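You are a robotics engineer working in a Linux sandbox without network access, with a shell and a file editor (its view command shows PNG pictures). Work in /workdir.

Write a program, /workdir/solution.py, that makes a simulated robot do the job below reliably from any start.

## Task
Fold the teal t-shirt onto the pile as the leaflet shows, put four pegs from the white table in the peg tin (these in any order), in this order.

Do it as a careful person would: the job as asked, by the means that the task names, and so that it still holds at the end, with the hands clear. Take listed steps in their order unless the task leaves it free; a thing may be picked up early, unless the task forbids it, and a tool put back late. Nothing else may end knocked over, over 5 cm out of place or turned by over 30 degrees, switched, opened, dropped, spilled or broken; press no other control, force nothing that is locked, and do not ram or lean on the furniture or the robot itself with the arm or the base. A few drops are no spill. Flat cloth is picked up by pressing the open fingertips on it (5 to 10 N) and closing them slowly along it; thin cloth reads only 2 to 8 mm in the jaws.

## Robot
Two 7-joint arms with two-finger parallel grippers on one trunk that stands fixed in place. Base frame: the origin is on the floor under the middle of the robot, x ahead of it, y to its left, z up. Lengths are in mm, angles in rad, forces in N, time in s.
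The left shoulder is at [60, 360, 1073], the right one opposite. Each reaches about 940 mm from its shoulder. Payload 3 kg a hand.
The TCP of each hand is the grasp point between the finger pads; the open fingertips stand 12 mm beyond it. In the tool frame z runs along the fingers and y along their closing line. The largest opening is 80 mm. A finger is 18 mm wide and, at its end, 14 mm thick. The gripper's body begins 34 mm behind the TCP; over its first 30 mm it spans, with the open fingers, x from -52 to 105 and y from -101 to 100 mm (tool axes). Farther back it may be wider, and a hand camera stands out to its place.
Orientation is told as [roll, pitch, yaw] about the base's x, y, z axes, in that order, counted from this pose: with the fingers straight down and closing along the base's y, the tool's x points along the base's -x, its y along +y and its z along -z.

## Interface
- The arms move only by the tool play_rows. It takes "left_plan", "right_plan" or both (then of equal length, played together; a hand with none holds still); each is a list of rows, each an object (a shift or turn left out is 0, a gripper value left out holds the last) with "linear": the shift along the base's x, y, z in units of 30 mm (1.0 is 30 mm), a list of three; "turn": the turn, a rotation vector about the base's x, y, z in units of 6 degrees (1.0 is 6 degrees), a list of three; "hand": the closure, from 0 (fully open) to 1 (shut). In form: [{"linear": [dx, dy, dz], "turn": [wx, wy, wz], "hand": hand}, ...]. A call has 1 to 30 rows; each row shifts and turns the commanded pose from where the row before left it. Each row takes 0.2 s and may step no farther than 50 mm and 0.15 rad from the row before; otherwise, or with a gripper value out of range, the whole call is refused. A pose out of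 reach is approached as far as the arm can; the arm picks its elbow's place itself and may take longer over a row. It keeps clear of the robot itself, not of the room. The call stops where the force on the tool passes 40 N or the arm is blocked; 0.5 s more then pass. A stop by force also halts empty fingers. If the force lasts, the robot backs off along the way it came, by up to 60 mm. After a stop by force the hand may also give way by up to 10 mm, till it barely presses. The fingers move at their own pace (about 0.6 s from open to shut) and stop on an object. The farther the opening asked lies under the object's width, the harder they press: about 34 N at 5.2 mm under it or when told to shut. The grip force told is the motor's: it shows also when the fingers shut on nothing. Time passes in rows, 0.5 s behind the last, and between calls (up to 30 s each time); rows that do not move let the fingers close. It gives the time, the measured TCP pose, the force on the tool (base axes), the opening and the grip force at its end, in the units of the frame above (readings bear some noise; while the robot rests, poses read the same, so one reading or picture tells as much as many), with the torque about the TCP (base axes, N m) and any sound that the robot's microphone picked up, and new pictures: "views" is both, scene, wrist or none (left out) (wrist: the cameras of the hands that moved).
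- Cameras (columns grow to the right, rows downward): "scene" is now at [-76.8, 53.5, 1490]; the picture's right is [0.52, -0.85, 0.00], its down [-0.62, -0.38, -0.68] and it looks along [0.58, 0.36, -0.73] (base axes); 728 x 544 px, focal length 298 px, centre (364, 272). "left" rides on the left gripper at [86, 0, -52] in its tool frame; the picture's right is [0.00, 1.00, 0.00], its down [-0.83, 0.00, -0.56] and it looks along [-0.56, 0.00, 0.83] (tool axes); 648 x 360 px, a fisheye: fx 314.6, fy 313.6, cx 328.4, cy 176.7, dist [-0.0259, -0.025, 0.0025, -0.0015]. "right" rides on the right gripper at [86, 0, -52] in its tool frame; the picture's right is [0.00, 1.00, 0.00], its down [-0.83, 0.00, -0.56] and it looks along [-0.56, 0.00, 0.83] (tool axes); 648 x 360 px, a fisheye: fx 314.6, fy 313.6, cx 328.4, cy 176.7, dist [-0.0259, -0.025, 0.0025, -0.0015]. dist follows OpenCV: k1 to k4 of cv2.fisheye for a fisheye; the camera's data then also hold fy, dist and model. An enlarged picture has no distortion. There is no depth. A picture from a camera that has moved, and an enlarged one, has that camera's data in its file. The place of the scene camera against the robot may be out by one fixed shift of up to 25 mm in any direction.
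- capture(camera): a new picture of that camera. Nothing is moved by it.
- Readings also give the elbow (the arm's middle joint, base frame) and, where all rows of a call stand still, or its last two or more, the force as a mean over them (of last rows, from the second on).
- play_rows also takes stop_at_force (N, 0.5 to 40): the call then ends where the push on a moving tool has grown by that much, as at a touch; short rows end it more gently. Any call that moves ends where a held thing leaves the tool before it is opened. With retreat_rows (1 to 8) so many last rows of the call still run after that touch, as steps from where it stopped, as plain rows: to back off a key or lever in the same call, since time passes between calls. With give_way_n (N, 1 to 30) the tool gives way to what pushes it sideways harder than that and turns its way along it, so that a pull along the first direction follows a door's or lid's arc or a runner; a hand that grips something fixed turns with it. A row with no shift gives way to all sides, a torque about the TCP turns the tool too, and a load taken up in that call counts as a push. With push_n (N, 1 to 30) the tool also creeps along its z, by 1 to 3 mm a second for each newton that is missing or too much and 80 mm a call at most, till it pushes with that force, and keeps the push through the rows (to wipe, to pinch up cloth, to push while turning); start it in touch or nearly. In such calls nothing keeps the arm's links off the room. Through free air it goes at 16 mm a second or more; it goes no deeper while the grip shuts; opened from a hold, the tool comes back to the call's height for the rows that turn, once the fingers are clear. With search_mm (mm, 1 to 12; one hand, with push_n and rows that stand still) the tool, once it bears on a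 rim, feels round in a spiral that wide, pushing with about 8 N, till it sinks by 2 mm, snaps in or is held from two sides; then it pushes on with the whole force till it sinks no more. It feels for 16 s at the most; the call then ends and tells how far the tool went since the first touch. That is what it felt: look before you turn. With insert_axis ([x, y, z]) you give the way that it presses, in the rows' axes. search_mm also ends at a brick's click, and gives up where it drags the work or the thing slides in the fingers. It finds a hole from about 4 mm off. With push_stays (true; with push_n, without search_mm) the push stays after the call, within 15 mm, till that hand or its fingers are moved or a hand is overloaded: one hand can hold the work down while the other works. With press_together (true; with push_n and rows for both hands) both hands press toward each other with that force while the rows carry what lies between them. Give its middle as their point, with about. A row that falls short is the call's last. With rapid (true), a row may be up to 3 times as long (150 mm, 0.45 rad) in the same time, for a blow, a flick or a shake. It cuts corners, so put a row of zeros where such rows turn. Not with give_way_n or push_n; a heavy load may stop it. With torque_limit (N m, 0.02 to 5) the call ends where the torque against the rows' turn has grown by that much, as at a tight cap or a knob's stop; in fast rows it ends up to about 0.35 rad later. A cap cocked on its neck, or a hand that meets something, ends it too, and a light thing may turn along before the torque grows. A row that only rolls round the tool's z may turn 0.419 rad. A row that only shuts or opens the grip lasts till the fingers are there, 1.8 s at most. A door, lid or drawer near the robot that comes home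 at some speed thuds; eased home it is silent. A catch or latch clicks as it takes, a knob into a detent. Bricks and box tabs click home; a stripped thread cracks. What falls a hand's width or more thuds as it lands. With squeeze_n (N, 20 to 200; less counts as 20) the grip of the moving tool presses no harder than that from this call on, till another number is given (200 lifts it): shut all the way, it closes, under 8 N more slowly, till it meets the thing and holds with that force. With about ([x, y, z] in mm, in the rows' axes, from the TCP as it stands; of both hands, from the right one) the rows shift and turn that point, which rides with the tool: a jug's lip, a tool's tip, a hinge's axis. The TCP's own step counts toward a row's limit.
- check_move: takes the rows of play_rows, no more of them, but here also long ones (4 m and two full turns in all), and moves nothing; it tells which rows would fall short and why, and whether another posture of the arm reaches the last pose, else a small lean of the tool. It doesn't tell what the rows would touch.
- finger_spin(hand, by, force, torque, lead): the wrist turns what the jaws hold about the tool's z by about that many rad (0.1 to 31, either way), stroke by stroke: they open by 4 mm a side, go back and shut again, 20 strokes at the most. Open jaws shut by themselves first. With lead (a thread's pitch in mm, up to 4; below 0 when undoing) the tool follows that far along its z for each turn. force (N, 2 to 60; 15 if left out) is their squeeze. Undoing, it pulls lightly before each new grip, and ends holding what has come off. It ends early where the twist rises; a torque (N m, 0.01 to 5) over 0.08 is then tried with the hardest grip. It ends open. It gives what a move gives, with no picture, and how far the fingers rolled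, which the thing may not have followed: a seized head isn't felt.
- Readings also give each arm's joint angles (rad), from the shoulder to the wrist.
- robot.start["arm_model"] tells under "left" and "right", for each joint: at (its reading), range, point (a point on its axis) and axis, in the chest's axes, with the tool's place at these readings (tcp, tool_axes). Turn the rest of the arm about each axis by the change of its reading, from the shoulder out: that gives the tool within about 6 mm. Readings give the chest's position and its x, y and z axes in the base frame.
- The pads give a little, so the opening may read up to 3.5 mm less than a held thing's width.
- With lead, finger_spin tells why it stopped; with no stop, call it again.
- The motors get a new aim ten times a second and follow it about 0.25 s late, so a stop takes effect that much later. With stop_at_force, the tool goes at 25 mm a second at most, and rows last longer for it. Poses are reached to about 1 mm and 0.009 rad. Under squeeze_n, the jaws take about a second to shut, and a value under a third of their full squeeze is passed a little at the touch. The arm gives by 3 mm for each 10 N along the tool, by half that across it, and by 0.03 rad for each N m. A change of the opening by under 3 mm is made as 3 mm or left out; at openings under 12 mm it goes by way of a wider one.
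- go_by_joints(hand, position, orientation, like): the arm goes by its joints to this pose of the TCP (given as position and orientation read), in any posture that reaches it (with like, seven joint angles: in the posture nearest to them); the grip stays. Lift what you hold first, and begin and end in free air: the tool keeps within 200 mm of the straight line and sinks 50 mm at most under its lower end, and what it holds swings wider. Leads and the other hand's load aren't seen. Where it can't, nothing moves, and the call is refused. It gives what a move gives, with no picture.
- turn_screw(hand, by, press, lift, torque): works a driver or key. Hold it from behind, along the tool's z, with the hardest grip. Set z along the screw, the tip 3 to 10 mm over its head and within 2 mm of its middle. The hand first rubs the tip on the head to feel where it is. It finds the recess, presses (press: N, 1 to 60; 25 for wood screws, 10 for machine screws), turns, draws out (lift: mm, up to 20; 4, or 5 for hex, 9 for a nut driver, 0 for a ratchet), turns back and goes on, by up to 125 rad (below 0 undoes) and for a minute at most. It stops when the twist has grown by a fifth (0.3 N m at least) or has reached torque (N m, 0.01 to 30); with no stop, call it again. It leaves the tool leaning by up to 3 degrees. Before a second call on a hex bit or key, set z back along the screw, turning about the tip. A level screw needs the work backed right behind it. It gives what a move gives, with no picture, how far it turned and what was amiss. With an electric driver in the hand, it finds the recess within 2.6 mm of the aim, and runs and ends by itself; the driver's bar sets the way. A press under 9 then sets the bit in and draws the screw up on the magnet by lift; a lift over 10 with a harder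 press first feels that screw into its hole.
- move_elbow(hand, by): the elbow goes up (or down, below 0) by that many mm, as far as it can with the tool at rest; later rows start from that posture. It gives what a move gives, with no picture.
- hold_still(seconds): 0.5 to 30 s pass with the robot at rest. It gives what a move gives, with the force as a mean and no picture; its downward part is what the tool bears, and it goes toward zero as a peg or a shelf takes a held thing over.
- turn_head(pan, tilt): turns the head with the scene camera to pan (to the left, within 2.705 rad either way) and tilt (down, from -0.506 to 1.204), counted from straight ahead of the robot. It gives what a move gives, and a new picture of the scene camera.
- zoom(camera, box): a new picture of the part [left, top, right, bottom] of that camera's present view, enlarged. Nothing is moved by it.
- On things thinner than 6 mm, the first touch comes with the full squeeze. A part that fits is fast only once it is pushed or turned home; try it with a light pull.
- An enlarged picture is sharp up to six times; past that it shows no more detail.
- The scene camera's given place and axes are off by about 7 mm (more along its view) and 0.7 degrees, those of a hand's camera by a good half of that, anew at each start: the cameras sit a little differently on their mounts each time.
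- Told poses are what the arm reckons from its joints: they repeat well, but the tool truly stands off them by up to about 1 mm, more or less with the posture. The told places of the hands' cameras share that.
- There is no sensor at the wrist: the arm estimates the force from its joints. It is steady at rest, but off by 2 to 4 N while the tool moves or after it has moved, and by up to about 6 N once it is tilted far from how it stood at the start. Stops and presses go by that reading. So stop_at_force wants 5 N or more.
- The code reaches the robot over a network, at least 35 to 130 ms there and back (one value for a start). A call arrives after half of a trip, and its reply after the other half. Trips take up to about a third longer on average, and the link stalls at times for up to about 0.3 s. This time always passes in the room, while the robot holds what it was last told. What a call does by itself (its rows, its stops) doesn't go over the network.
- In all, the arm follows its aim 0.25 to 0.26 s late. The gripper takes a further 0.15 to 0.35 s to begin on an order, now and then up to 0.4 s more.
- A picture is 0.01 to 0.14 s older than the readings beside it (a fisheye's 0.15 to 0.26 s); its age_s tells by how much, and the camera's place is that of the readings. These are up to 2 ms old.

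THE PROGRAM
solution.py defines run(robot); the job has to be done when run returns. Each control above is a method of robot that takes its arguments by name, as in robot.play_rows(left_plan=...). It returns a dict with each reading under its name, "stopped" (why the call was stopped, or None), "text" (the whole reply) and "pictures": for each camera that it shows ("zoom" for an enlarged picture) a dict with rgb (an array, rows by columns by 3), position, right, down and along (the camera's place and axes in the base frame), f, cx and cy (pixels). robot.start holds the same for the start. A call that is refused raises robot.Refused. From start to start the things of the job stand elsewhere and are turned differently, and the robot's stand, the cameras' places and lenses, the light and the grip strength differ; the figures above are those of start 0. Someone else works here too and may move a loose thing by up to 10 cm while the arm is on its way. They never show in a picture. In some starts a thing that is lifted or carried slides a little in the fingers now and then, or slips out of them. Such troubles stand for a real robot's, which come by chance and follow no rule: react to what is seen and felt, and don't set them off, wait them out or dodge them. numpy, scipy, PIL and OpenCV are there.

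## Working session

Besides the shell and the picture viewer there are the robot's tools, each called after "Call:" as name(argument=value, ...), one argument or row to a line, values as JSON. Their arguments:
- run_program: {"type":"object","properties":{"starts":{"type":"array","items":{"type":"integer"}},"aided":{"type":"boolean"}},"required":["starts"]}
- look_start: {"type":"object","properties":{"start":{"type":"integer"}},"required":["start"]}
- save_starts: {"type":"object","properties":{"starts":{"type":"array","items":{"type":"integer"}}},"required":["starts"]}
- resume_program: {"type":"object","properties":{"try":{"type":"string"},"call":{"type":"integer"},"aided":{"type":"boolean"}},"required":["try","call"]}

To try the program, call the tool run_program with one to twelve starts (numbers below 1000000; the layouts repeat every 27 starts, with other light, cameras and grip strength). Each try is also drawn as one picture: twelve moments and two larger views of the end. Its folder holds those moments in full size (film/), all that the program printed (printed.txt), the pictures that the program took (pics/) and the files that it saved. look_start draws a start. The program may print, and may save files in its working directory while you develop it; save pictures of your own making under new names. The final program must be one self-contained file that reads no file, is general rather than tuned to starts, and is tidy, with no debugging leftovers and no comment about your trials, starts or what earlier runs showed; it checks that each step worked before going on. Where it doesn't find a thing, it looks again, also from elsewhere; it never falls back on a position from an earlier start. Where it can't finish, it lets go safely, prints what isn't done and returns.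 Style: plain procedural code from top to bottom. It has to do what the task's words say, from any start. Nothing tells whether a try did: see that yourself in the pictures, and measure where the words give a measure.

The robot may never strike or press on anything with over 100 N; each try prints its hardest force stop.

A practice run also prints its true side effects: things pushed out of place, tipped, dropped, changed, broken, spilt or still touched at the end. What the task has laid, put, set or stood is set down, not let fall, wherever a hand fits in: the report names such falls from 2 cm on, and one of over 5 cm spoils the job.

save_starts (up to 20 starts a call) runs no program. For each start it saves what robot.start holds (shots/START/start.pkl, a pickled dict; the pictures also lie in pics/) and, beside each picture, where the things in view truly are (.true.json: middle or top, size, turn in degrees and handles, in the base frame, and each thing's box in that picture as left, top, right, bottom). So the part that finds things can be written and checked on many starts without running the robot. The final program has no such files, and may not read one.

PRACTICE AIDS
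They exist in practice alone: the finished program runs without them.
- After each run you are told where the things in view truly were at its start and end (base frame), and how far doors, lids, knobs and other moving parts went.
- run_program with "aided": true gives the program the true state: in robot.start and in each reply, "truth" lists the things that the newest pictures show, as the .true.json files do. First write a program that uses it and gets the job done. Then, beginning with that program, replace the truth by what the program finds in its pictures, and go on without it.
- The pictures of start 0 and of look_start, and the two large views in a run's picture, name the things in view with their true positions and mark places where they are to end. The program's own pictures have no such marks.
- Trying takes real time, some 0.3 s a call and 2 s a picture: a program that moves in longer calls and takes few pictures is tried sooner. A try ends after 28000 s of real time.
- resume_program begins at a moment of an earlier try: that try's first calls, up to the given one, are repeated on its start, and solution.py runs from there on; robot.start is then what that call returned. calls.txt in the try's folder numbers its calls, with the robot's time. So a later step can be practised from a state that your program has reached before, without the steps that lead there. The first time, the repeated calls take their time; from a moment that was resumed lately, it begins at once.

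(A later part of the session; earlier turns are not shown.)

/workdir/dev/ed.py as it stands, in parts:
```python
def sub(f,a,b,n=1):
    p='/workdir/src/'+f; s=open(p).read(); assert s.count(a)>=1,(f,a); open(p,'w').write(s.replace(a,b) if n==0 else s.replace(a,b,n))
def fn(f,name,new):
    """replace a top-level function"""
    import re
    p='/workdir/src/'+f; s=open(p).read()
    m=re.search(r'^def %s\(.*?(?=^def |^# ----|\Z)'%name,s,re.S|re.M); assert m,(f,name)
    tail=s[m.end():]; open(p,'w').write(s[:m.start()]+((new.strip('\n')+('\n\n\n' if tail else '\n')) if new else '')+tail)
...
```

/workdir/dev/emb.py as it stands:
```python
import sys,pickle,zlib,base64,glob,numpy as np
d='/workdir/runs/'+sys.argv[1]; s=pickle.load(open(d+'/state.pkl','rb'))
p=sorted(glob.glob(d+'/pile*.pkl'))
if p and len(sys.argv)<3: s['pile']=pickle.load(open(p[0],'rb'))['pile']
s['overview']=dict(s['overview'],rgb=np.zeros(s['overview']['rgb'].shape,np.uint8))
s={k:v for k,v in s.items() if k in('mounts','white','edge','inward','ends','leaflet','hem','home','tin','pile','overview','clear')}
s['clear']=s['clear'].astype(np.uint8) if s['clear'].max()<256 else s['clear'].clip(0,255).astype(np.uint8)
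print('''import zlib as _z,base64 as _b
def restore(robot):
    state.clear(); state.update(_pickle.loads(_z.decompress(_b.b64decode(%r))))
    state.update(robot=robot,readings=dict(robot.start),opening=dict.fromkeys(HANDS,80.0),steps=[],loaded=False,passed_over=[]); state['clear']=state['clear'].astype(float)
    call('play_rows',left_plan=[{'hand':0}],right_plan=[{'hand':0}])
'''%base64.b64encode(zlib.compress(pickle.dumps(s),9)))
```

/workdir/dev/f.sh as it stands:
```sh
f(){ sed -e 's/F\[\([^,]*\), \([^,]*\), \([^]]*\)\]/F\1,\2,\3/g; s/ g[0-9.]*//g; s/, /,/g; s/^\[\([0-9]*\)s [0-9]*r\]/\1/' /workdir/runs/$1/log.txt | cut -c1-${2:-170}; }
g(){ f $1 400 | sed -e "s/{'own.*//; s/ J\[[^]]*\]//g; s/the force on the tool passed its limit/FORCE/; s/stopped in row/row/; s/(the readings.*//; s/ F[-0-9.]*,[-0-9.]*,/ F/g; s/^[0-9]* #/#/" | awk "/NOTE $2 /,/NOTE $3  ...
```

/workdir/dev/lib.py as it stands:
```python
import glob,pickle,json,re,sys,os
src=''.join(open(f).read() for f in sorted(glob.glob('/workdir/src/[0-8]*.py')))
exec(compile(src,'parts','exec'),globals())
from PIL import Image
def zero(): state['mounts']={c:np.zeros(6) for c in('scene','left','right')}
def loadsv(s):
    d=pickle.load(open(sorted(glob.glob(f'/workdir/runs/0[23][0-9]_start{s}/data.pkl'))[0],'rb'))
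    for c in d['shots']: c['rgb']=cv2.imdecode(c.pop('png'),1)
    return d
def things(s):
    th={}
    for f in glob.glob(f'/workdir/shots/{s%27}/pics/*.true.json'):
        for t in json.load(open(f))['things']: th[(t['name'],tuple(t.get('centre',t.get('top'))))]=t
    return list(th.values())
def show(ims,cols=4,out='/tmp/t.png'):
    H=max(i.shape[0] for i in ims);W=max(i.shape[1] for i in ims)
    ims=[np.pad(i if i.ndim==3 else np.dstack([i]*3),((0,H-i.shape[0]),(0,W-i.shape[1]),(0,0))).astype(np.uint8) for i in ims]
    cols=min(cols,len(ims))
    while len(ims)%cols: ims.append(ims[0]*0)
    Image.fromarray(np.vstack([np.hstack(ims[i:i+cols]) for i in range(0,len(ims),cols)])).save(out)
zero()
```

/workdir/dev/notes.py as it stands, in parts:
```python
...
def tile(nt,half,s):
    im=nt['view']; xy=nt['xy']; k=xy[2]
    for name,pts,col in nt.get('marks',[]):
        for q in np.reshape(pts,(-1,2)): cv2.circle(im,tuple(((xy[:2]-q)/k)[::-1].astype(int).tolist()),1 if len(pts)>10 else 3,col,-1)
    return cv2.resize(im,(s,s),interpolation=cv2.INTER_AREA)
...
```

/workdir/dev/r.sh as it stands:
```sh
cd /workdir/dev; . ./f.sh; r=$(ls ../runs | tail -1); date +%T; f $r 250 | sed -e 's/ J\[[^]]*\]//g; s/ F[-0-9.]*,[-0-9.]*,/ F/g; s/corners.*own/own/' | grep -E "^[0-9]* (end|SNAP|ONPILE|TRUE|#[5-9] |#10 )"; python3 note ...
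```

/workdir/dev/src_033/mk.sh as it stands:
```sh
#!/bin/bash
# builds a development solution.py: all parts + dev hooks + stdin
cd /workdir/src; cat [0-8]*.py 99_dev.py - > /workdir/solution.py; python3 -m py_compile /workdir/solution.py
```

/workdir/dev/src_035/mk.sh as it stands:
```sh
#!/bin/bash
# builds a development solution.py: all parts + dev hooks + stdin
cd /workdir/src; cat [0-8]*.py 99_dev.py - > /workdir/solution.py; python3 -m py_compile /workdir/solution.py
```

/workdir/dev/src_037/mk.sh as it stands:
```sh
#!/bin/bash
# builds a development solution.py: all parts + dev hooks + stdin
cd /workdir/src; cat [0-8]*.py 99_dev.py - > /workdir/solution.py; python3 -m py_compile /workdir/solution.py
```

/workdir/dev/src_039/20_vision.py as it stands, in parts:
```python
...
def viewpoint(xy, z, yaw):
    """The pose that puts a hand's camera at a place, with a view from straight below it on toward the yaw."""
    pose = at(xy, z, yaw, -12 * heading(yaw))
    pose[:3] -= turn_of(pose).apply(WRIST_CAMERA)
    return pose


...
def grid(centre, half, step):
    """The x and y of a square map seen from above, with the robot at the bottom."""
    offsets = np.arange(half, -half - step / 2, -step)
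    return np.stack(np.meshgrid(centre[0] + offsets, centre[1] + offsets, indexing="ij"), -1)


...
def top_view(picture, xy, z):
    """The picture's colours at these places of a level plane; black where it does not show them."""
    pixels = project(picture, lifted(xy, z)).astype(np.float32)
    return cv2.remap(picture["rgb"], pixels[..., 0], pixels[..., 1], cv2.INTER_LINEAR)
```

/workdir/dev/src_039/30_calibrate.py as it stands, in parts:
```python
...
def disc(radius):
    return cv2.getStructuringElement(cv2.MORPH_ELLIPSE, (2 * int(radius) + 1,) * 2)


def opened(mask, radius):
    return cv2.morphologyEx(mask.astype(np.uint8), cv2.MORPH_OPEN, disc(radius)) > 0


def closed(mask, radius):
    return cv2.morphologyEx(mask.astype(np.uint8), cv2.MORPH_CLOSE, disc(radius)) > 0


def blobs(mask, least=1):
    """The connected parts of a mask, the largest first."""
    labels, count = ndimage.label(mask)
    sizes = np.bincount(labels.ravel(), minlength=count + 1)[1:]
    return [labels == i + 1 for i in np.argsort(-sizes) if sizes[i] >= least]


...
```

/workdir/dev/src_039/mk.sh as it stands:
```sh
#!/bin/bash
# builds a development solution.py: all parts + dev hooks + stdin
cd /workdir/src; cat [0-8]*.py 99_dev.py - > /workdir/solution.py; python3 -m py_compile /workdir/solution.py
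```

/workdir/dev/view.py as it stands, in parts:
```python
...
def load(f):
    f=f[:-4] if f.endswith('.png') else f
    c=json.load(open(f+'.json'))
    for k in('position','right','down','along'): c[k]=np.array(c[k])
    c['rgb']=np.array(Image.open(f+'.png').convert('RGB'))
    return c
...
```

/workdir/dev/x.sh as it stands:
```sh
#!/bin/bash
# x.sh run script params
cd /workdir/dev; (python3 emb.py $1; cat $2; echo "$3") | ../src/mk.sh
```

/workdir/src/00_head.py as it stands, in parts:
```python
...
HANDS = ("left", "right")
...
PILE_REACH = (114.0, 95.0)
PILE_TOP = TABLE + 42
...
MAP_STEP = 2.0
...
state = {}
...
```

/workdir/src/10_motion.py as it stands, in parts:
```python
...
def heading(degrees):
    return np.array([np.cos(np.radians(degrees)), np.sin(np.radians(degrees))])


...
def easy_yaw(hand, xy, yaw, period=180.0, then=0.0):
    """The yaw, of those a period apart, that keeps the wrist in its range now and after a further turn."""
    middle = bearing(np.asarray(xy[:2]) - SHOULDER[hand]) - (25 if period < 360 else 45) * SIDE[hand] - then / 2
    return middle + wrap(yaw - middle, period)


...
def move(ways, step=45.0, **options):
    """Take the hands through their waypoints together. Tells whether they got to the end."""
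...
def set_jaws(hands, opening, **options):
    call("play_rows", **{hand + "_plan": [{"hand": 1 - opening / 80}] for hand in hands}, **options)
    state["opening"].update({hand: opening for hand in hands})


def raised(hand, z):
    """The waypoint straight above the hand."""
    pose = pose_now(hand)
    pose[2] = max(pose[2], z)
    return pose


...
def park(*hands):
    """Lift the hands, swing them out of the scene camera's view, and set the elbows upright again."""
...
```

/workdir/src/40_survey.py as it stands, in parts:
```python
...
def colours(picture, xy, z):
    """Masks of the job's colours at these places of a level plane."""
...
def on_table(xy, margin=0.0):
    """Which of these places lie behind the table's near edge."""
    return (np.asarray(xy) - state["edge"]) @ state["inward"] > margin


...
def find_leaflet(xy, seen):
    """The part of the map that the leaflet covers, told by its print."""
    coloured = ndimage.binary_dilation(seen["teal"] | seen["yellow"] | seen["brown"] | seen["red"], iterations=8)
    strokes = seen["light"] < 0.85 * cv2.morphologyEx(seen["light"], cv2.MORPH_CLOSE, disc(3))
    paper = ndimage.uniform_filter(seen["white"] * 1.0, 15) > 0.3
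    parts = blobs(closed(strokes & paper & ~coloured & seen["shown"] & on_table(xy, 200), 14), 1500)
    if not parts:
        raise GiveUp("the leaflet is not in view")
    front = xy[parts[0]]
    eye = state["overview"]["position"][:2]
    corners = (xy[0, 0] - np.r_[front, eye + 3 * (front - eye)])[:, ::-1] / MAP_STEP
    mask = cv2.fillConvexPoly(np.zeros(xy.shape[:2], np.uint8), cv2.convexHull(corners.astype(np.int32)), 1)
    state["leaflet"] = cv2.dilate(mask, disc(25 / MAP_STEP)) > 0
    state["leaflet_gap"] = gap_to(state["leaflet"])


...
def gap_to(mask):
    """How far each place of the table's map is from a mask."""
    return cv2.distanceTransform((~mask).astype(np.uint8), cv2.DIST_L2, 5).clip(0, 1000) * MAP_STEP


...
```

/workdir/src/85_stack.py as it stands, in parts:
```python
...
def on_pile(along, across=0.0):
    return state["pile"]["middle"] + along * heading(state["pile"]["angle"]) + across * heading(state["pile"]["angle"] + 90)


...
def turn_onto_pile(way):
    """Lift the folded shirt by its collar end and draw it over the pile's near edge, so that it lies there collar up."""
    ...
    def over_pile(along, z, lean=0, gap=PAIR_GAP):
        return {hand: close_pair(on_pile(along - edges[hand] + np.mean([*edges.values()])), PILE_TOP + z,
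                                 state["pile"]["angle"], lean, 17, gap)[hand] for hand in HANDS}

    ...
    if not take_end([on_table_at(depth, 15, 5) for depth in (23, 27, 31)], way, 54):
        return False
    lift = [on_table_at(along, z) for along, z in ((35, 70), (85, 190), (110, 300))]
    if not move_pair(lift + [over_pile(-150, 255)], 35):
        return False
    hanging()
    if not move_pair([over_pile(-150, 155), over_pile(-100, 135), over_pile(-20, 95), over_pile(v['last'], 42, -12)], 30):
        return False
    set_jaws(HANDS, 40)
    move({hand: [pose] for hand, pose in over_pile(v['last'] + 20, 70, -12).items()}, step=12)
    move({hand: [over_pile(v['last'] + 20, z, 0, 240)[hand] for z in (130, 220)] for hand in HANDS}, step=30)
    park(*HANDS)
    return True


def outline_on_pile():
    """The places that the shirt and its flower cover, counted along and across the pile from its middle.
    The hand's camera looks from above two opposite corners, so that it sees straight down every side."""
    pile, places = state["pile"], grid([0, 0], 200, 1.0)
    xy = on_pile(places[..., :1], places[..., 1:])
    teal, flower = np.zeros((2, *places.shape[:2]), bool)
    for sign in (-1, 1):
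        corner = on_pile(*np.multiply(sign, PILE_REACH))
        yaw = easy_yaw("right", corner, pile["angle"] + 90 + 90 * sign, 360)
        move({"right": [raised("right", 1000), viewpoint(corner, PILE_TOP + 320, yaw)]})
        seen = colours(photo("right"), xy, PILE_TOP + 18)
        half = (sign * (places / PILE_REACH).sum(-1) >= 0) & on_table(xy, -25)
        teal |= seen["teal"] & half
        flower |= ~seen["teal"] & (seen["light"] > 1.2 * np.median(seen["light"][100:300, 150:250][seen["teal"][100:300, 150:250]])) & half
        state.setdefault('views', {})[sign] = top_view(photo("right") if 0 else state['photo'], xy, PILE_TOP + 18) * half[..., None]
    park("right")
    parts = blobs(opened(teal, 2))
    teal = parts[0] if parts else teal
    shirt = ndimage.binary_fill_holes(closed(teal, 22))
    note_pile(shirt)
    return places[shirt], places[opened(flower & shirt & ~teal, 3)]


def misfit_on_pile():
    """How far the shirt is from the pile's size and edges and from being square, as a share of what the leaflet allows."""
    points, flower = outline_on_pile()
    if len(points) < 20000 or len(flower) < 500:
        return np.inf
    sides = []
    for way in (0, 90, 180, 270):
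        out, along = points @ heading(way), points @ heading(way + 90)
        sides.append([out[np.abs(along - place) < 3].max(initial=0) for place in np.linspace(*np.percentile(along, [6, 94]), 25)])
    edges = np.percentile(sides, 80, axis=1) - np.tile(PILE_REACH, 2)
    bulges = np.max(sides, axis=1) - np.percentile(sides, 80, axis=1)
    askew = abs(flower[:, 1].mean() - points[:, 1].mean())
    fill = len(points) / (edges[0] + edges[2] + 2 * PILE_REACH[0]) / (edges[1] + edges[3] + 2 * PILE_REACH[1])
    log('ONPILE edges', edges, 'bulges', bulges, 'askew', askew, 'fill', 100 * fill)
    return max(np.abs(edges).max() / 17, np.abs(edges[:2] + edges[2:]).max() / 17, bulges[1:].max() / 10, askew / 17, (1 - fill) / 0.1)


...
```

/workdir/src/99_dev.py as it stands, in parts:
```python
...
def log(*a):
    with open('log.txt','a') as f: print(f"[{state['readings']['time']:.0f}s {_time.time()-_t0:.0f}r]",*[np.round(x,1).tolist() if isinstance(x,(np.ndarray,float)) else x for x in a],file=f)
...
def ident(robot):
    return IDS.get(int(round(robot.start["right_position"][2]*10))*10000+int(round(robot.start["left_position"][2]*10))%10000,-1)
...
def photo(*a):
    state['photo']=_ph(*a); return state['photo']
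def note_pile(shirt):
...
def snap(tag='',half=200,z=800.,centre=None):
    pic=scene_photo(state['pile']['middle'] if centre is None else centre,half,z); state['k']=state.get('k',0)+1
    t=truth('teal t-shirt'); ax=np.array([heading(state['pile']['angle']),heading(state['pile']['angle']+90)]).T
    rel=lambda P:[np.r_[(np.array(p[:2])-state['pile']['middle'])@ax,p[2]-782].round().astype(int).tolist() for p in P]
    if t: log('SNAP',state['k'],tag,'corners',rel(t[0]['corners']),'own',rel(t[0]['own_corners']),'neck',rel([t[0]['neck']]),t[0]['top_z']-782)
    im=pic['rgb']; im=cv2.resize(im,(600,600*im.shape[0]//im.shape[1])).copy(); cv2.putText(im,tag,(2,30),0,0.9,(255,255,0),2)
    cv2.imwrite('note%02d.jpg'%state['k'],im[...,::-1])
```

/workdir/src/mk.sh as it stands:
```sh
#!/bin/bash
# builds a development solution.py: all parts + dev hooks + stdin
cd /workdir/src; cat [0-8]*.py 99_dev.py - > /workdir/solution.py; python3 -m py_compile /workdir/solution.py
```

View /tmp/t.png

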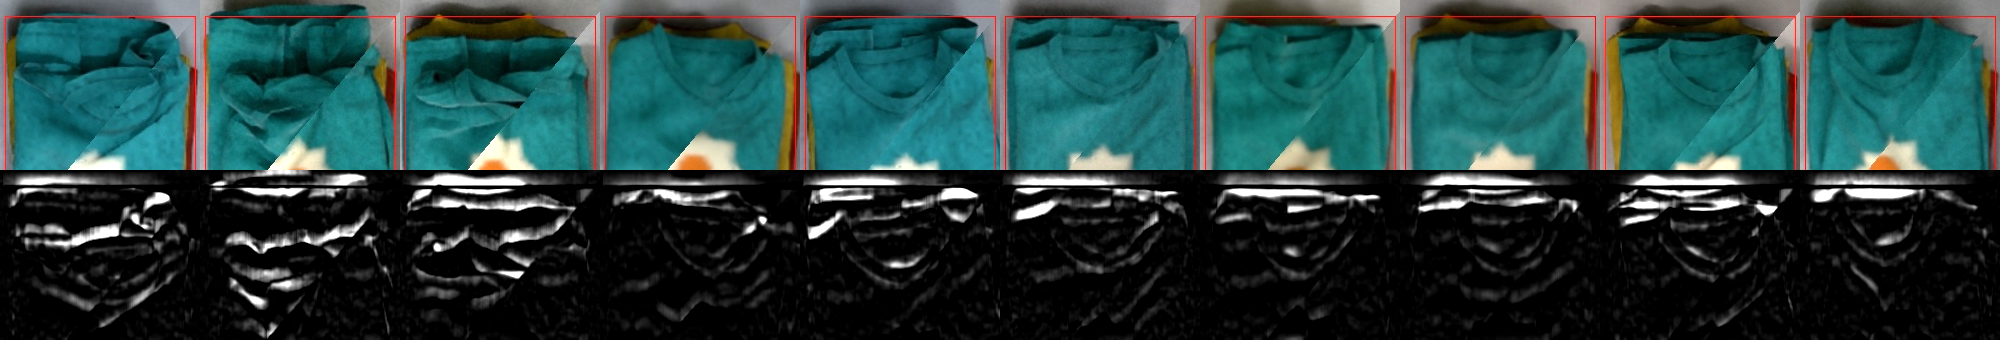

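```bash
cd /workdir/dev; python3 - <<'EOF'
import cv2,numpy as np,glob,json,sys,pickle,re
sys.path.insert(0,'/workdir'); import solution as S
for r,k in ((15,14),(13,13),(13,28),(5,16),(15,31),(19,13),(25,13),(4,13),(7,14),(2,16)):
    d='/workdir/runs/045_start%d/'%r; S.state.update(pickle.load(open(d+'state.pkl','rb'))); S.state['pile']=pickle.load(open(d+'pile%02d.pkl'%k,'rb'))['pile']
    n=pickle.load(open(d+'note%02d.pkl'%(k+1),'rb'))['n']
    fs=[f for f in sorted(glob.glob(d+'pics/*_right.json')) if n-12<int(f.split('/')[-1].split('_')[0])<=n][-2:]
    places=S.grid([0,0],200,1.0); xy=S.on_pile(places[...,:1],places[...,1:]); out=[]
    for f in fs:
        j=json.load(open(f)); pic={a:(np.array(b) if isinstance(b,list) else b) for a,b in j.items()}; pic.update(rgb=cv2.imread(f[:-4]+'png')[...,::-1].copy(),camera='right')
        seen=S.colours(pic,xy,S.PILE_TOP+18); g=np.log(cv2.GaussianBlur(seen['light'],(0,0),0.7))
        bh=cv2.morphologyEx(g,cv2.MORPH_BLACKHAT,np.ones((15,1),np.uint8)); z=(np.abs(places[...,0]-32)<40)&(np.abs(places[...,1])<70)&seen['teal']
        med=np.median(seen['light'][z]); fl=~seen['teal']&(np.abs(places[...,0]+50)<50)&(np.abs(places[...,1])<50)
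        out.append([round(100*np.mean(bh[z]>t),1) for t in(0.2,0.3,0.45)]+[round(float(np.percentile(seen['light'][fl],30)/med),2)])
    print(r,k,np.array(out).tolist())
EOF
```

```text
15 14 []
13 13 []
13 28 []
5 16 []
15 31 []
19 13 []
25 13 []
4 13 []
7 14 []
2 16 []
```

```bash
cd /workdir/dev; ls ../runs/045_start19/pics | tail -14 | tr '\n' ' '; cat ../runs/045_start19/pics/$(ls ../runs/045_start19/pics | grep right.json | tail -1) | tr -d ' \n' | cut -c1-600; python3 -c "
import pickle; print(pickle.load(open('/workdir/runs/045_start19/note14.pkl','rb'))['n'])"; grep -n "right" ../runs/045_start19/calls.txt | tail -12 | cut -c1-100
```

```text
293_right.json 293_right.png 296_zoom.json 296_zoom.png 297_zoom.json 297_zoom.png 305_zoom.json 305_zoom.png 311_zoom.json 311_zoom.png 318_zoom.json 318_zoom.png 319_zoom.json 319_zoom.png {"position":[650.2,-212.9,1102.0],"right":[-0.2433,-0.97,-0.001],"down":[-0.8972,0.2246,0.3802],"along":[-0.3685,0.0934,-0.9249],"f":314.6,"cx":328.4,"cy":176.7,"fy":313.6,"dist":[-0.0259,-0.025,0.0025,-0.0015],"model":"fisheye","age_s":0.193}
261
```

```bash
cd /workdir/dev; cat > t_crease.py <<'EOF'
import cv2,numpy as np,glob,json,sys,pickle,re
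sys.path.insert(0,'/workdir'); import solution as S
for d in sorted(glob.glob('/workdir/runs/'+sys.argv[1]+'/')):
    fs=[f for f in sorted(glob.glob(d+'pics/*_right.json'),key=lambda f:int(f.split('/')[-1].split('_')[0])) if abs(json.load(open(f))['position'][2]-1102)<4]
    for i,p in enumerate(sorted(glob.glob(d+'pile*.pkl'))):
        S.state.update(pickle.load(open(d+'state.pkl','rb'))); S.state['pile']=pickle.load(open(p,'rb'))['pile']
        places=S.grid([0,0],200,1.0); xy=S.on_pile(places[...,:1],places[...,1:]); out=[]
        for f in fs[2*i:2*i+2]:
            j=json.load(open(f)); pic={a:(np.array(b) if isinstance(b,list) else b) for a,b in j.items()}; pic.update(rgb=cv2.imread(f[:-4]+'png')[...,::-1].copy(),camera='right')
            seen=S.colours(pic,xy,S.PILE_TOP+18); g=np.log(cv2.GaussianBlur(seen['light'],(0,0),0.7))
            bh=cv2.morphologyEx(g,cv2.MORPH_BLACKHAT,np.ones((15,1),np.uint8)); z=(np.abs(places[...,0]-32)<40)&(np.abs(places[...,1])<70)&seen['teal']
            med=np.median(seen['light'][z]); fl=~seen['teal']&(np.abs(places[...,0]+50)<50)&(np.abs(places[...,1])<50)
            out.append([round(100*float(np.mean(bh[z]>t)),1) for t in(0.2,0.3,0.45)]+[round(float(np.percentile(seen['light'][fl],30)/med),2) if fl.any() else 0,round(float(med),2)])
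        print(d.split('/')[-2],p[-6:-4],out)
EOF
python3 t_crease.py '045*'
```

```text
045_start13 13 [[6.9, 3.1, 1.2, 1.77, 0.54], [23.3, 17.1, 9.0, 2.23, 0.39]]
045_start13 28 [[6.1, 2.4, 0.8, 1.89, 0.63], [16.9, 10.6, 5.3, 2.2, 0.48]]
045_start15 14 [[5.6, 1.6, 0.3, 2.05, 0.63], [14.8, 10.2, 6.9, 2.22, 0.54]]
045_start15 31 [[0.4, 0.0, 0.0, 1.83, 0.72], [2.3, 1.3, 0.6, 1.95, 0.6]]
045_start19 13 [[0.4, 0.0, 0.0, 1.71, 0.65], [1.6, 0.0, 0.0, 1.87, 0.66]]
045_start2 16 [[0.6, 0.0, 0.0, 1.67, 0.61], [2.9, 0.9, 0.3, 1.92, 0.53]]
045_start25 13 [[0.1, 0.0, 0.0, 1.61, 0.53], [1.2, 0.5, 0.2, 1.73, 0.53]]
045_start4 13 [[0.0, 0.0, 0.0, 1.69, 0.62], [0.5, 0.0, 0.0, 1.9, 0.56]]
045_start5 16 [[1.7, 0.0, 0.0, 1.91, 0.58], [0.5, 0.4, 0.2, 2.07, 0.53]]
045_start7 14 [[1.1, 0.3, 0.0, 1.69, 0.59], [2.4, 0.9, 0.3, 1.85, 0.45]]
045_start8 16 [[0.5, 0.1, 0.0, 0, 0.55], [4.9, 2.0, 0.5, 0, 0.39]]
```

```bash
cd /workdir/dev; cat > /tmp/e.py <<'EOF'
from ed import *
fn('85_stack.py','outline_on_pile','''def look_over_pile():
    """The places that the shirt and its flower cover, counted along and across the pile from its middle, and the share
    of the chest that is creased. The hand's camera looks from above two opposite corners, straight down every side."""
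    pile, places = state["pile"], grid([0, 0], 200, 1.0)
    xy, chest = on_pile(places[..., :1], places[..., 1:]), np.all(np.abs(places - [32, 0]) < [40, 70], -1)
    (teal, flower), creased = np.zeros((2, *chest.shape), bool), 0.0
    for sign in (-1, 1):
        corner = on_pile(*np.multiply(sign, PILE_REACH))
        yaw = easy_yaw("right", corner, pile["angle"] + 90 + 90 * sign, 360)
        move({"right": [raised("right", 1000), viewpoint(corner, PILE_TOP + 320, yaw)]})
        seen = colours(photo("right"), xy, PILE_TOP + 18)
        half = (sign * (places / PILE_REACH).sum(-1) >= 0) & on_table(xy, -25)
        teal |= seen["teal"] & half
        flower |= (seen["light"] > 1.35 * np.median(seen["light"][chest])) & half
        shade = np.log(cv2.GaussianBlur(seen["light"], (0, 0), 0.7))
        creased += np.mean(cv2.morphologyEx(shade, cv2.MORPH_BLACKHAT, np.ones((15, 1), np.uint8))[chest] > 0.2) / 2
        state.setdefault('views', {})[sign] = top_view(state['photo'], xy, PILE_TOP + 18) * half[..., None]
    park("right")
    teal = (blobs(opened(teal, 2)) or [teal])[0]
    shirt = ndimage.binary_fill_holes(closed(teal, 22))
    note_pile(shirt)
    return places[shirt], places[opened(flower & shirt & ~teal, 3)], creased
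''')
fn('85_stack.py','misfit_on_pile','''def misfit_on_pile():
    """How far the shirt is from the pile's size and edges and from being square and smooth, as a share of what is allowed."""
    points, flower, creased = look_over_pile()
    if len(points) < 20000 or len(flower) < 500:
        return np.inf
    sides = []
    for way in (0, 90, 180, 270):
        out, along = points @ heading(way), points @ heading(way + 90)
        sides.append([out[np.abs(along - place) < 3].max(initial=0) for place in np.linspace(*np.percentile(along, [6, 94]), 25)])
    reach = np.percentile(sides, 85, axis=1)
    edges, bulges = reach - np.tile(PILE_REACH, 2), np.max(sides, axis=1) - reach
    askew = abs(flower[:, 1].mean() - points[:, 1].mean())
    bare = 1 - len(points) / np.prod(reach[:2] + reach[2:])
    log('ONPILE edges', edges, 'bulges', bulges, 'askew', askew, 'bare', 100 * bare, 'creased', 100 * creased)
    return max(np.abs(edges).max() / 19, np.abs(edges[:2] + edges[2:]).max() / 22, bulges.max() / 10, askew / 15, bare / 0.09, creased / 0.05)
''')
sub('85_stack.py','''    move({hand: [pose] for hand, pose in over_pile(v['last'] + 20, 70, -12).items()}, step=12)
    move({hand: [over_pile(v['last'] + 20, z, 0, 240)[hand] for z in (130, 220)] for hand in HANDS}, step=30)
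''','''    for p in v['out']:
        move({hand: [pose] for hand, pose in over_pile(v['last'] + p[0], *p[1:]).items()}, step=12)
        v.get('snap') and snap(str(p))
    move({hand: [over_pile(v['last'] + p[0], z, 0, 240)[hand] for z in (130, 220)] for hand in HANDS}, step=30)
''')
sub('85_stack.py','''    set_jaws(HANDS, 40)
''','''    v.get('snap') and snap('down')
    set_jaws(HANDS, v.get('ropen', 40))
    v.get('snap') and snap('open')
''')
EOF
PYTHONPATH=. python3 /tmp/e.py; sed -i "s/state\['clear'\]=state\['clear'\].astype(float)/state['clear']=state['clear'].astype(float); state['leaflet_gap']=gap_to(state['leaflet'])/" emb.py; cat > /tmp/x2.py <<'EOF'
def run(robot):
    restore(robot); state['v']=dict(V,snap=True); turn_onto_pile(WAY); misfit_on_pile()
EOF
. ./f.sh; f 045_start15 100 | grep "NOTE 9 "; sed -n 250,256p ../runs/045_start15/calls.txt | cut -c1-100; ./x.sh 045_start15 /tmp/x2.py 'WAY=-1.6; V=dict(last=50,out=[(25,47,-8),(70,52,0)])'
```

```text
348 NOTE 9 [541.7,89.9,178.3] [87,88,90,90,89,91,89] {'own_corners': [[751.0,102.0,746.0],[756.0,77.
250 403.9 s play_rows
251 406.4 s play_rows
252 406.5 s zoom
253 406.6 s capture
254 406.8 s zoom
255 410.6 s play_rows
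256 412.3 s play_rows
```

Call:
resume_program(
  try="045_start15",
  call=252,
  aided=true,
)

```text
start 15: the program ran to its end; ended at 452 s after 27 calls; force stops 0; side effects: none; picture: runs/046_start15/film.png
truly, at the start (base frame, mm): teal t-shirt middle [586.0, 115.0, 763.0], its own corners (two of the hem, then the upper outer ends) [[556.0, 114.0, 751.0], [545.0, 95.0, 741.0], [626.0, 58.0, 741.0], [503.0, 178.0, 741.0]], the middle of its top edge [639.0, 149.0, 742.0], 22% lying open; peg middle [508.0, 299.0, 748.0], turned -60.0 degrees; peg tin inside top [543.0, 709.0, 744.0], turned -94.0 degrees; peg middle [714.0, -20.0, 748.0], turned 135.0 degrees; peg middle [622.0, 398.0, 748.0], turned 137.0 degrees; peg middle [499.0, -72.0, 748.0], turned 6.0 degrees; peg tin middle [543.0, 709.0, 762.0], turned -94.0 degrees; folded yellow t-shirt middle [579.0, -279.0, 771.0], turned -113.0 degrees; leaflet middle [987.0, 49.0, 873.0], turned -83.0 degrees; folded red t-shirt middle [573.0, -281.0, 750.0], turned -116.0 degrees
truly, at the end (base frame, mm): teal t-shirt middle [526.0, -243.0, 797.0], its own corners (two of the hem, then the upper outer ends) [[639.0, -252.0, 803.0], [594.0, -302.0, 806.0], [539.0, -199.0, 795.0], [543.0, -285.0, 793.0]], the middle of its top edge [574.0, -270.0, 811.0], 25% lying open; peg middle [496.0, 448.0, 748.0], turned -169.0 degrees; peg tin inside top [543.0, 709.0, 744.0], turned -94.0 degrees; peg middle [492.0, 539.0, 748.0], turned 23.0 degrees; peg middle [611.0, 433.0, 748.0], turned -172.0 degrees; peg middle [605.0, 523.0, 748.0], turned 17.0 degrees; peg tin middle [543.0, 709.0, 762.0], turned -94.0 degrees
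```

```bash
cd /workdir; bash dev/r.sh
```

```text
00:05:54
414 #5 l [456,163,850,-91,0,-12] F-1.9 o80.0 r [452,23,850,88,0,12] F-0.2 o79.8 
415 #6 l [463,162,788,-91,5,-12] F-1.1 o54.0 r [445,23,787,88,6,12] F-0.9 o53.8 
417 #7 l [464,162,759,-92,5,-12] F5.7 o54.0 r [446,23,758,88,6,12] F6.0 o53.8 
420 #8 l [464,162,759,-92,5,-12] F7.6 o10.3 r [446,24,760,89,6,12] F8.0 o8.6 
421 #9 l [461,162,766,-91,5,-12] F-2.2 o9.9 r [444,22,765,88,5,11] F1.6 o8.2 
425 #10 l [401,-131,1037,-106,-5,-16] F-2.0 o9.7 r [376,-270,1036,74,5,16] F-0.2 o8.0 
428 SNAP 3 down own [[18,27,45],[51,-45,42],[-6,43,12],[23,-38,8]] neck [[28,-18,31]] 63.0
430 SNAP 4 open own [[32,18,42],[57,-41,36],[-6,43,13],[22,-38,9]] neck [[25,-17,33]] 54.0
431 SNAP 5 (25,47,-8) own [[104,21,23],[74,-41,24],[-6,43,13],[22,-38,11]] neck [[46,-16,30]] 43.0
432 SNAP 6 (70,52,0) own [[105,20,21],[75,-41,24],[-6,43,13],[22,-38,11]] neck [[47,-15,29]] 49.0
452 TRUE 7 own [[105,20,803],[75,-41,806],[-6,43,795],[22,-38,793]] neck [[47,-15,811]] 831.0 yellow [] []
```

View /tmp/t.png

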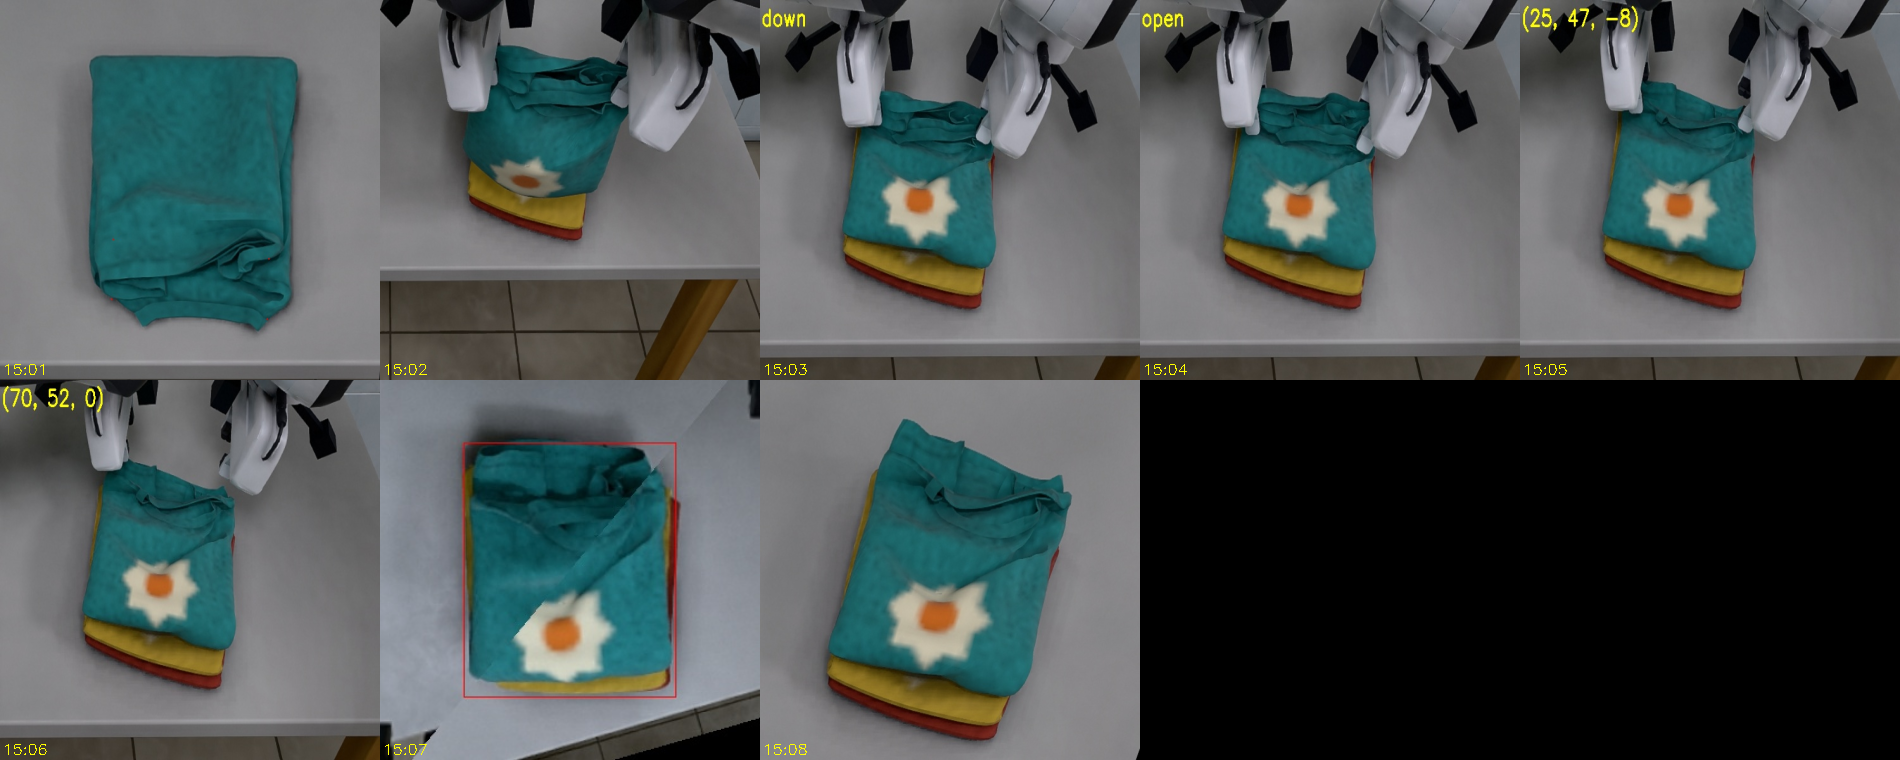

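```bash
cd /workdir/dev; ./x.sh 045_start15 /tmp/x2.py 'WAY=-1.6; V=dict(last=50,ropen=54,out=[(0,36,0),(30,36,0),(60,38,0),(85,55,0)])'
```

```text
(no output)
```

Call:
resume_program(
  try="045_start15",
  call=252,
  aided=true,
)

```text
start 15: the program ran to its end; ended at 463 s after 32 calls; force stops 0; side effects: none; picture: runs/047_start15/film.png
truly, at the start (base frame, mm): teal t-shirt middle [586.0, 115.0, 763.0], its own corners (two of the hem, then the upper outer ends) [[556.0, 114.0, 751.0], [545.0, 95.0, 741.0], [626.0, 58.0, 741.0], [503.0, 178.0, 741.0]], the middle of its top edge [639.0, 149.0, 742.0], 22% lying open; peg middle [508.0, 299.0, 748.0], turned -60.0 degrees; peg tin inside top [543.0, 709.0, 744.0], turned -94.0 degrees; peg middle [714.0, -20.0, 748.0], turned 135.0 degrees; peg middle [622.0, 398.0, 748.0], turned 137.0 degrees; peg middle [499.0, -72.0, 748.0], turned 6.0 degrees; peg tin middle [543.0, 709.0, 762.0], turned -94.0 degrees; folded yellow t-shirt middle [579.0, -279.0, 771.0], turned -113.0 degrees; leaflet middle [987.0, 49.0, 873.0], turned -83.0 degrees; folded red t-shirt middle [573.0, -281.0, 750.0], turned -116.0 degrees
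truly, at the end (base frame, mm): teal t-shirt middle [524.0, -243.0, 798.0], its own corners (two of the hem, then the upper outer ends) [[635.0, -259.0, 795.0], [593.0, -303.0, 801.0], [541.0, -196.0, 795.0], [534.0, -289.0, 796.0]], the middle of its top edge [612.0, -281.0, 797.0], 25% lying open; peg middle [496.0, 448.0, 748.0], turned -169.0 degrees; peg tin inside top [543.0, 709.0, 744.0], turned -94.0 degrees; peg middle [492.0, 539.0, 748.0], turned 23.0 degrees; peg middle [611.0, 433.0, 748.0], turned -172.0 degrees; peg middle [605.0, 523.0, 748.0], turned 17.0 degrees; peg tin middle [543.0, 709.0, 762.0], turned -94.0 degrees
```

```bash
cd /workdir; bash dev/r.sh | grep -v "#"; grep ONPILE runs/046*/log.txt runs/047*/log.txt; cd dev; python3 notes.py 047_start15 300 '2,12' 8
```

```text
00:12:27
428 SNAP 3 down own [[17,30,48],[55,-46,39],[-8,45,13],[16,-44,12]] neck [[31,-17,30]] 61.0
434 SNAP 4 open own [[45,13,40],[64,-43,27],[-9,46,14],[13,-45,14]] neck [[35,-20,31]] 49.0
435 SNAP 5 (0,36,0) own [[49,14,40],[66,-42,24],[-9,46,13],[14,-44,12]] neck [[37,-20,31]] 47.0
436 SNAP 6 (30,36,0) own [[100,13,23],[75,-43,18],[-4,46,13],[14,-45,13]] neck [[86,-16,16]] 43.0
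438 SNAP 7 (60,38,0) own [[103,12,13],[75,-42,18],[-5,47,13],[14,-45,14]] neck [[87,-15,14]] 42.0
439 SNAP 8 (85,55,0) own [[103,12,13],[75,-42,19],[-5,47,13],[14,-45,14]] neck [[87,-15,15]] 42.0
463 TRUE 9 own [[103,12,795],[75,-42,801],[-5,47,795],[14,-45,796]] neck [[87,-15,797]] 824.0 yellow [] []
```

View /tmp/t.png

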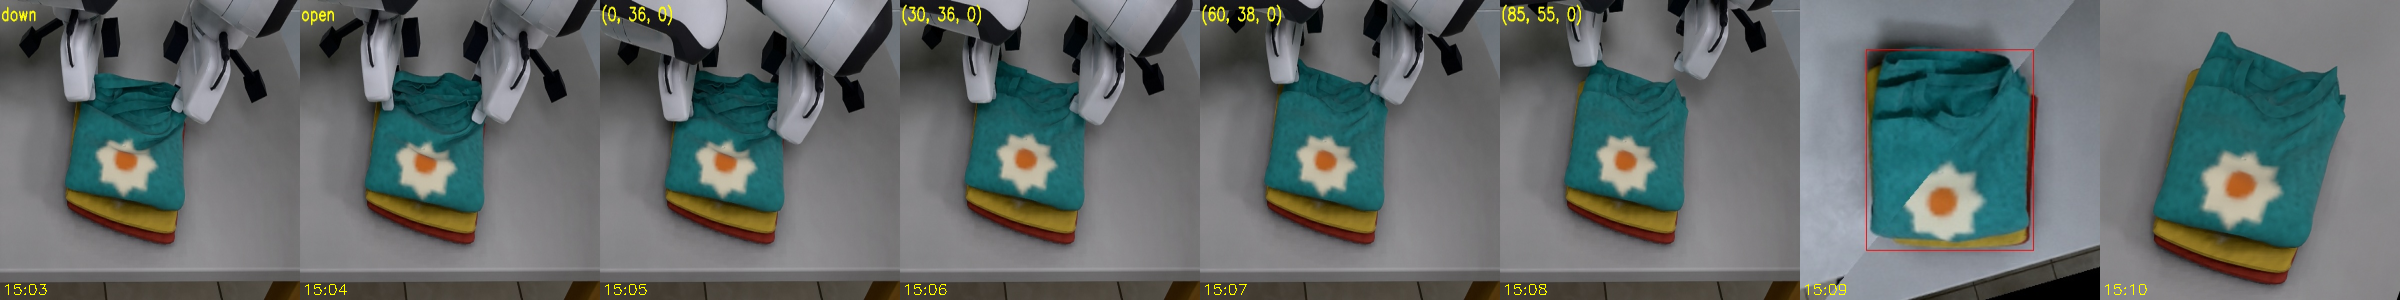

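```bash
cd /workdir/dev; cat > /tmp/c.py <<'EOF'
import cv2,numpy as np,glob,json,sys,pickle
sys.path.insert(0,'/workdir'); import solution as S
d='/workdir/runs/047_start15/'
fs=[f for f in sorted(glob.glob(d+'pics/*_right.json')) if abs(json.load(open(f))['position'][2]-1102)<4][-2:]
S.state.update(pickle.load(open('/workdir/runs/045_start15/state.pkl','rb'))); S.state['pile']=pickle.load(open(glob.glob(d+'pile*.pkl')[0],'rb'))['pile']
it=iter(fs)
def photo(c):
    f=next(it); j=json.load(open(f)); pic={a:(np.array(b) if isinstance(b,list) else b) for a,b in j.items()}; pic.update(rgb=cv2.imread(f[:-4]+'png')[...,::-1].copy(),camera='right'); S.state['photo']=pic; return pic
S.photo=photo; S.move=lambda *a,**k:True; S.raised=lambda *a:0; S.park=lambda *a:0; S.note_pile=lambda m:cv2.imwrite('/tmp/t.png',m.astype(np.uint8)*255)
p,f,c=S.look_over_pile(); print(len(p),len(f),c)
EOF
python3 /tmp/c.py
```

```text
31316 45 0.0509061105545943
```

```bash
cd /workdir/dev; cat > /tmp/e.py <<'EOF'
from ed import *
sub('85_stack.py','''    (teal, flower), creased = np.zeros''','''    (teal, light), creased = np.zeros''')
sub('85_stack.py','''        flower |= (seen["light"] > 1.35''','''        light |= (seen["light"] > 1.35''')
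sub('85_stack.py','''    teal = (blobs(opened(teal, 2)) or [teal])[0]
    shirt = ndimage.binary_fill_holes(closed(teal, 22))
    note_pile(shirt)
    return places[shirt], places[opened(flower & shirt & ~teal, 3)], creased
''','''    teal = largest(opened(teal, 2))
    flower = largest(opened(light & ~teal & hull(np.argwhere(teal), teal.shape), 4))
    shirt = ndimage.binary_fill_holes(closed(teal | flower, 4))
    note_pile(shirt)
    return places[shirt], places[flower], creased
''')
sub('30_calibrate.py','''def blobs(''','''def hull(cells, shape):
    """The mask of the convex hull round these rows and columns."""
    mask = np.zeros(shape, np.uint8)
    if len(cells):
        cv2.fillConvexPoly(mask, cv2.convexHull(cells[:, ::-1].astype(np.int32)), 1)
    return mask > 0


def largest(mask):
    return (blobs(mask) or [mask])[0]


def blobs(''')
sub('40_survey.py','''    corners = (xy[0, 0] - np.r_[front, eye + 3 * (front - eye)])[:, ::-1] / MAP_STEP
    mask = cv2.fillConvexPoly(np.zeros(xy.shape[:2], np.uint8), cv2.convexHull(corners.astype(np.int32)), 1)
    state["leaflet"] = cv2.dilate(mask, disc(25 / MAP_STEP)) > 0
''','''    mask = hull((xy[0, 0] - np.r_[front, eye + 3 * (front - eye)]) / MAP_STEP, xy.shape[:2])
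    state["leaflet"] = gap_to(mask) < 25
''')
sub('85_stack.py','''    v.get('snap') and snap('down')
    set_jaws(HANDS, v.get('ropen', 40))
    v.get('snap') and snap('open')
    for p in v['out']:
        move({hand: [pose] for hand, pose in over_pile(v['last'] + p[0], *p[1:]).items()}, step=12)
        v.get('snap') and snap(str(p))
    move({hand: [over_pile(v['last'] + p[0], z, 0, 240)[hand] for z in (130, 220)] for hand in HANDS}, step=30)
''','''    set_jaws(HANDS, 54)
    move({hand: [over_pile(v['last'] + along, z)[hand] for along, z in ((0, v['brush']), (50, v['brush']), (80, 55))] for hand in HANDS}, step=10)
    move({hand: [over_pile(v['last'] + 80, z, 0, 240)[hand] for z in (130, 220)] for hand in HANDS}, step=30)
''')
EOF
PYTHONPATH=. python3 /tmp/e.py; cat > /tmp/run_full.py <<'EOF'
def setup(robot):
    k=ident(robot)
    state['v']=dict(spreads=6,allowed=(np.inf,),land=48,last=53,brush=(36,33)[k%2]); log(k,state['v'])
def pegs_into_tin(): pass
EOF
cd ../src; ./mk.sh < /tmp/run_full.py; cd ../dev; echo 'print(S.log.__name__)' >/dev/null; sed -i 's/^p,f,c=.*/S.log=print; print(S.misfit_on_pile())/' /tmp/c.py; python3 /tmp/c.py; python3 names.py
```

```text
ONPILE edges [  3.  -7. -12.  -7.] bulges [1. 1. 1. 2.] askew 4.477599907066946 bare 6.237027812370277 creased 5.09061105545943
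1.018122211091886
unused ['run', 'snap']
```

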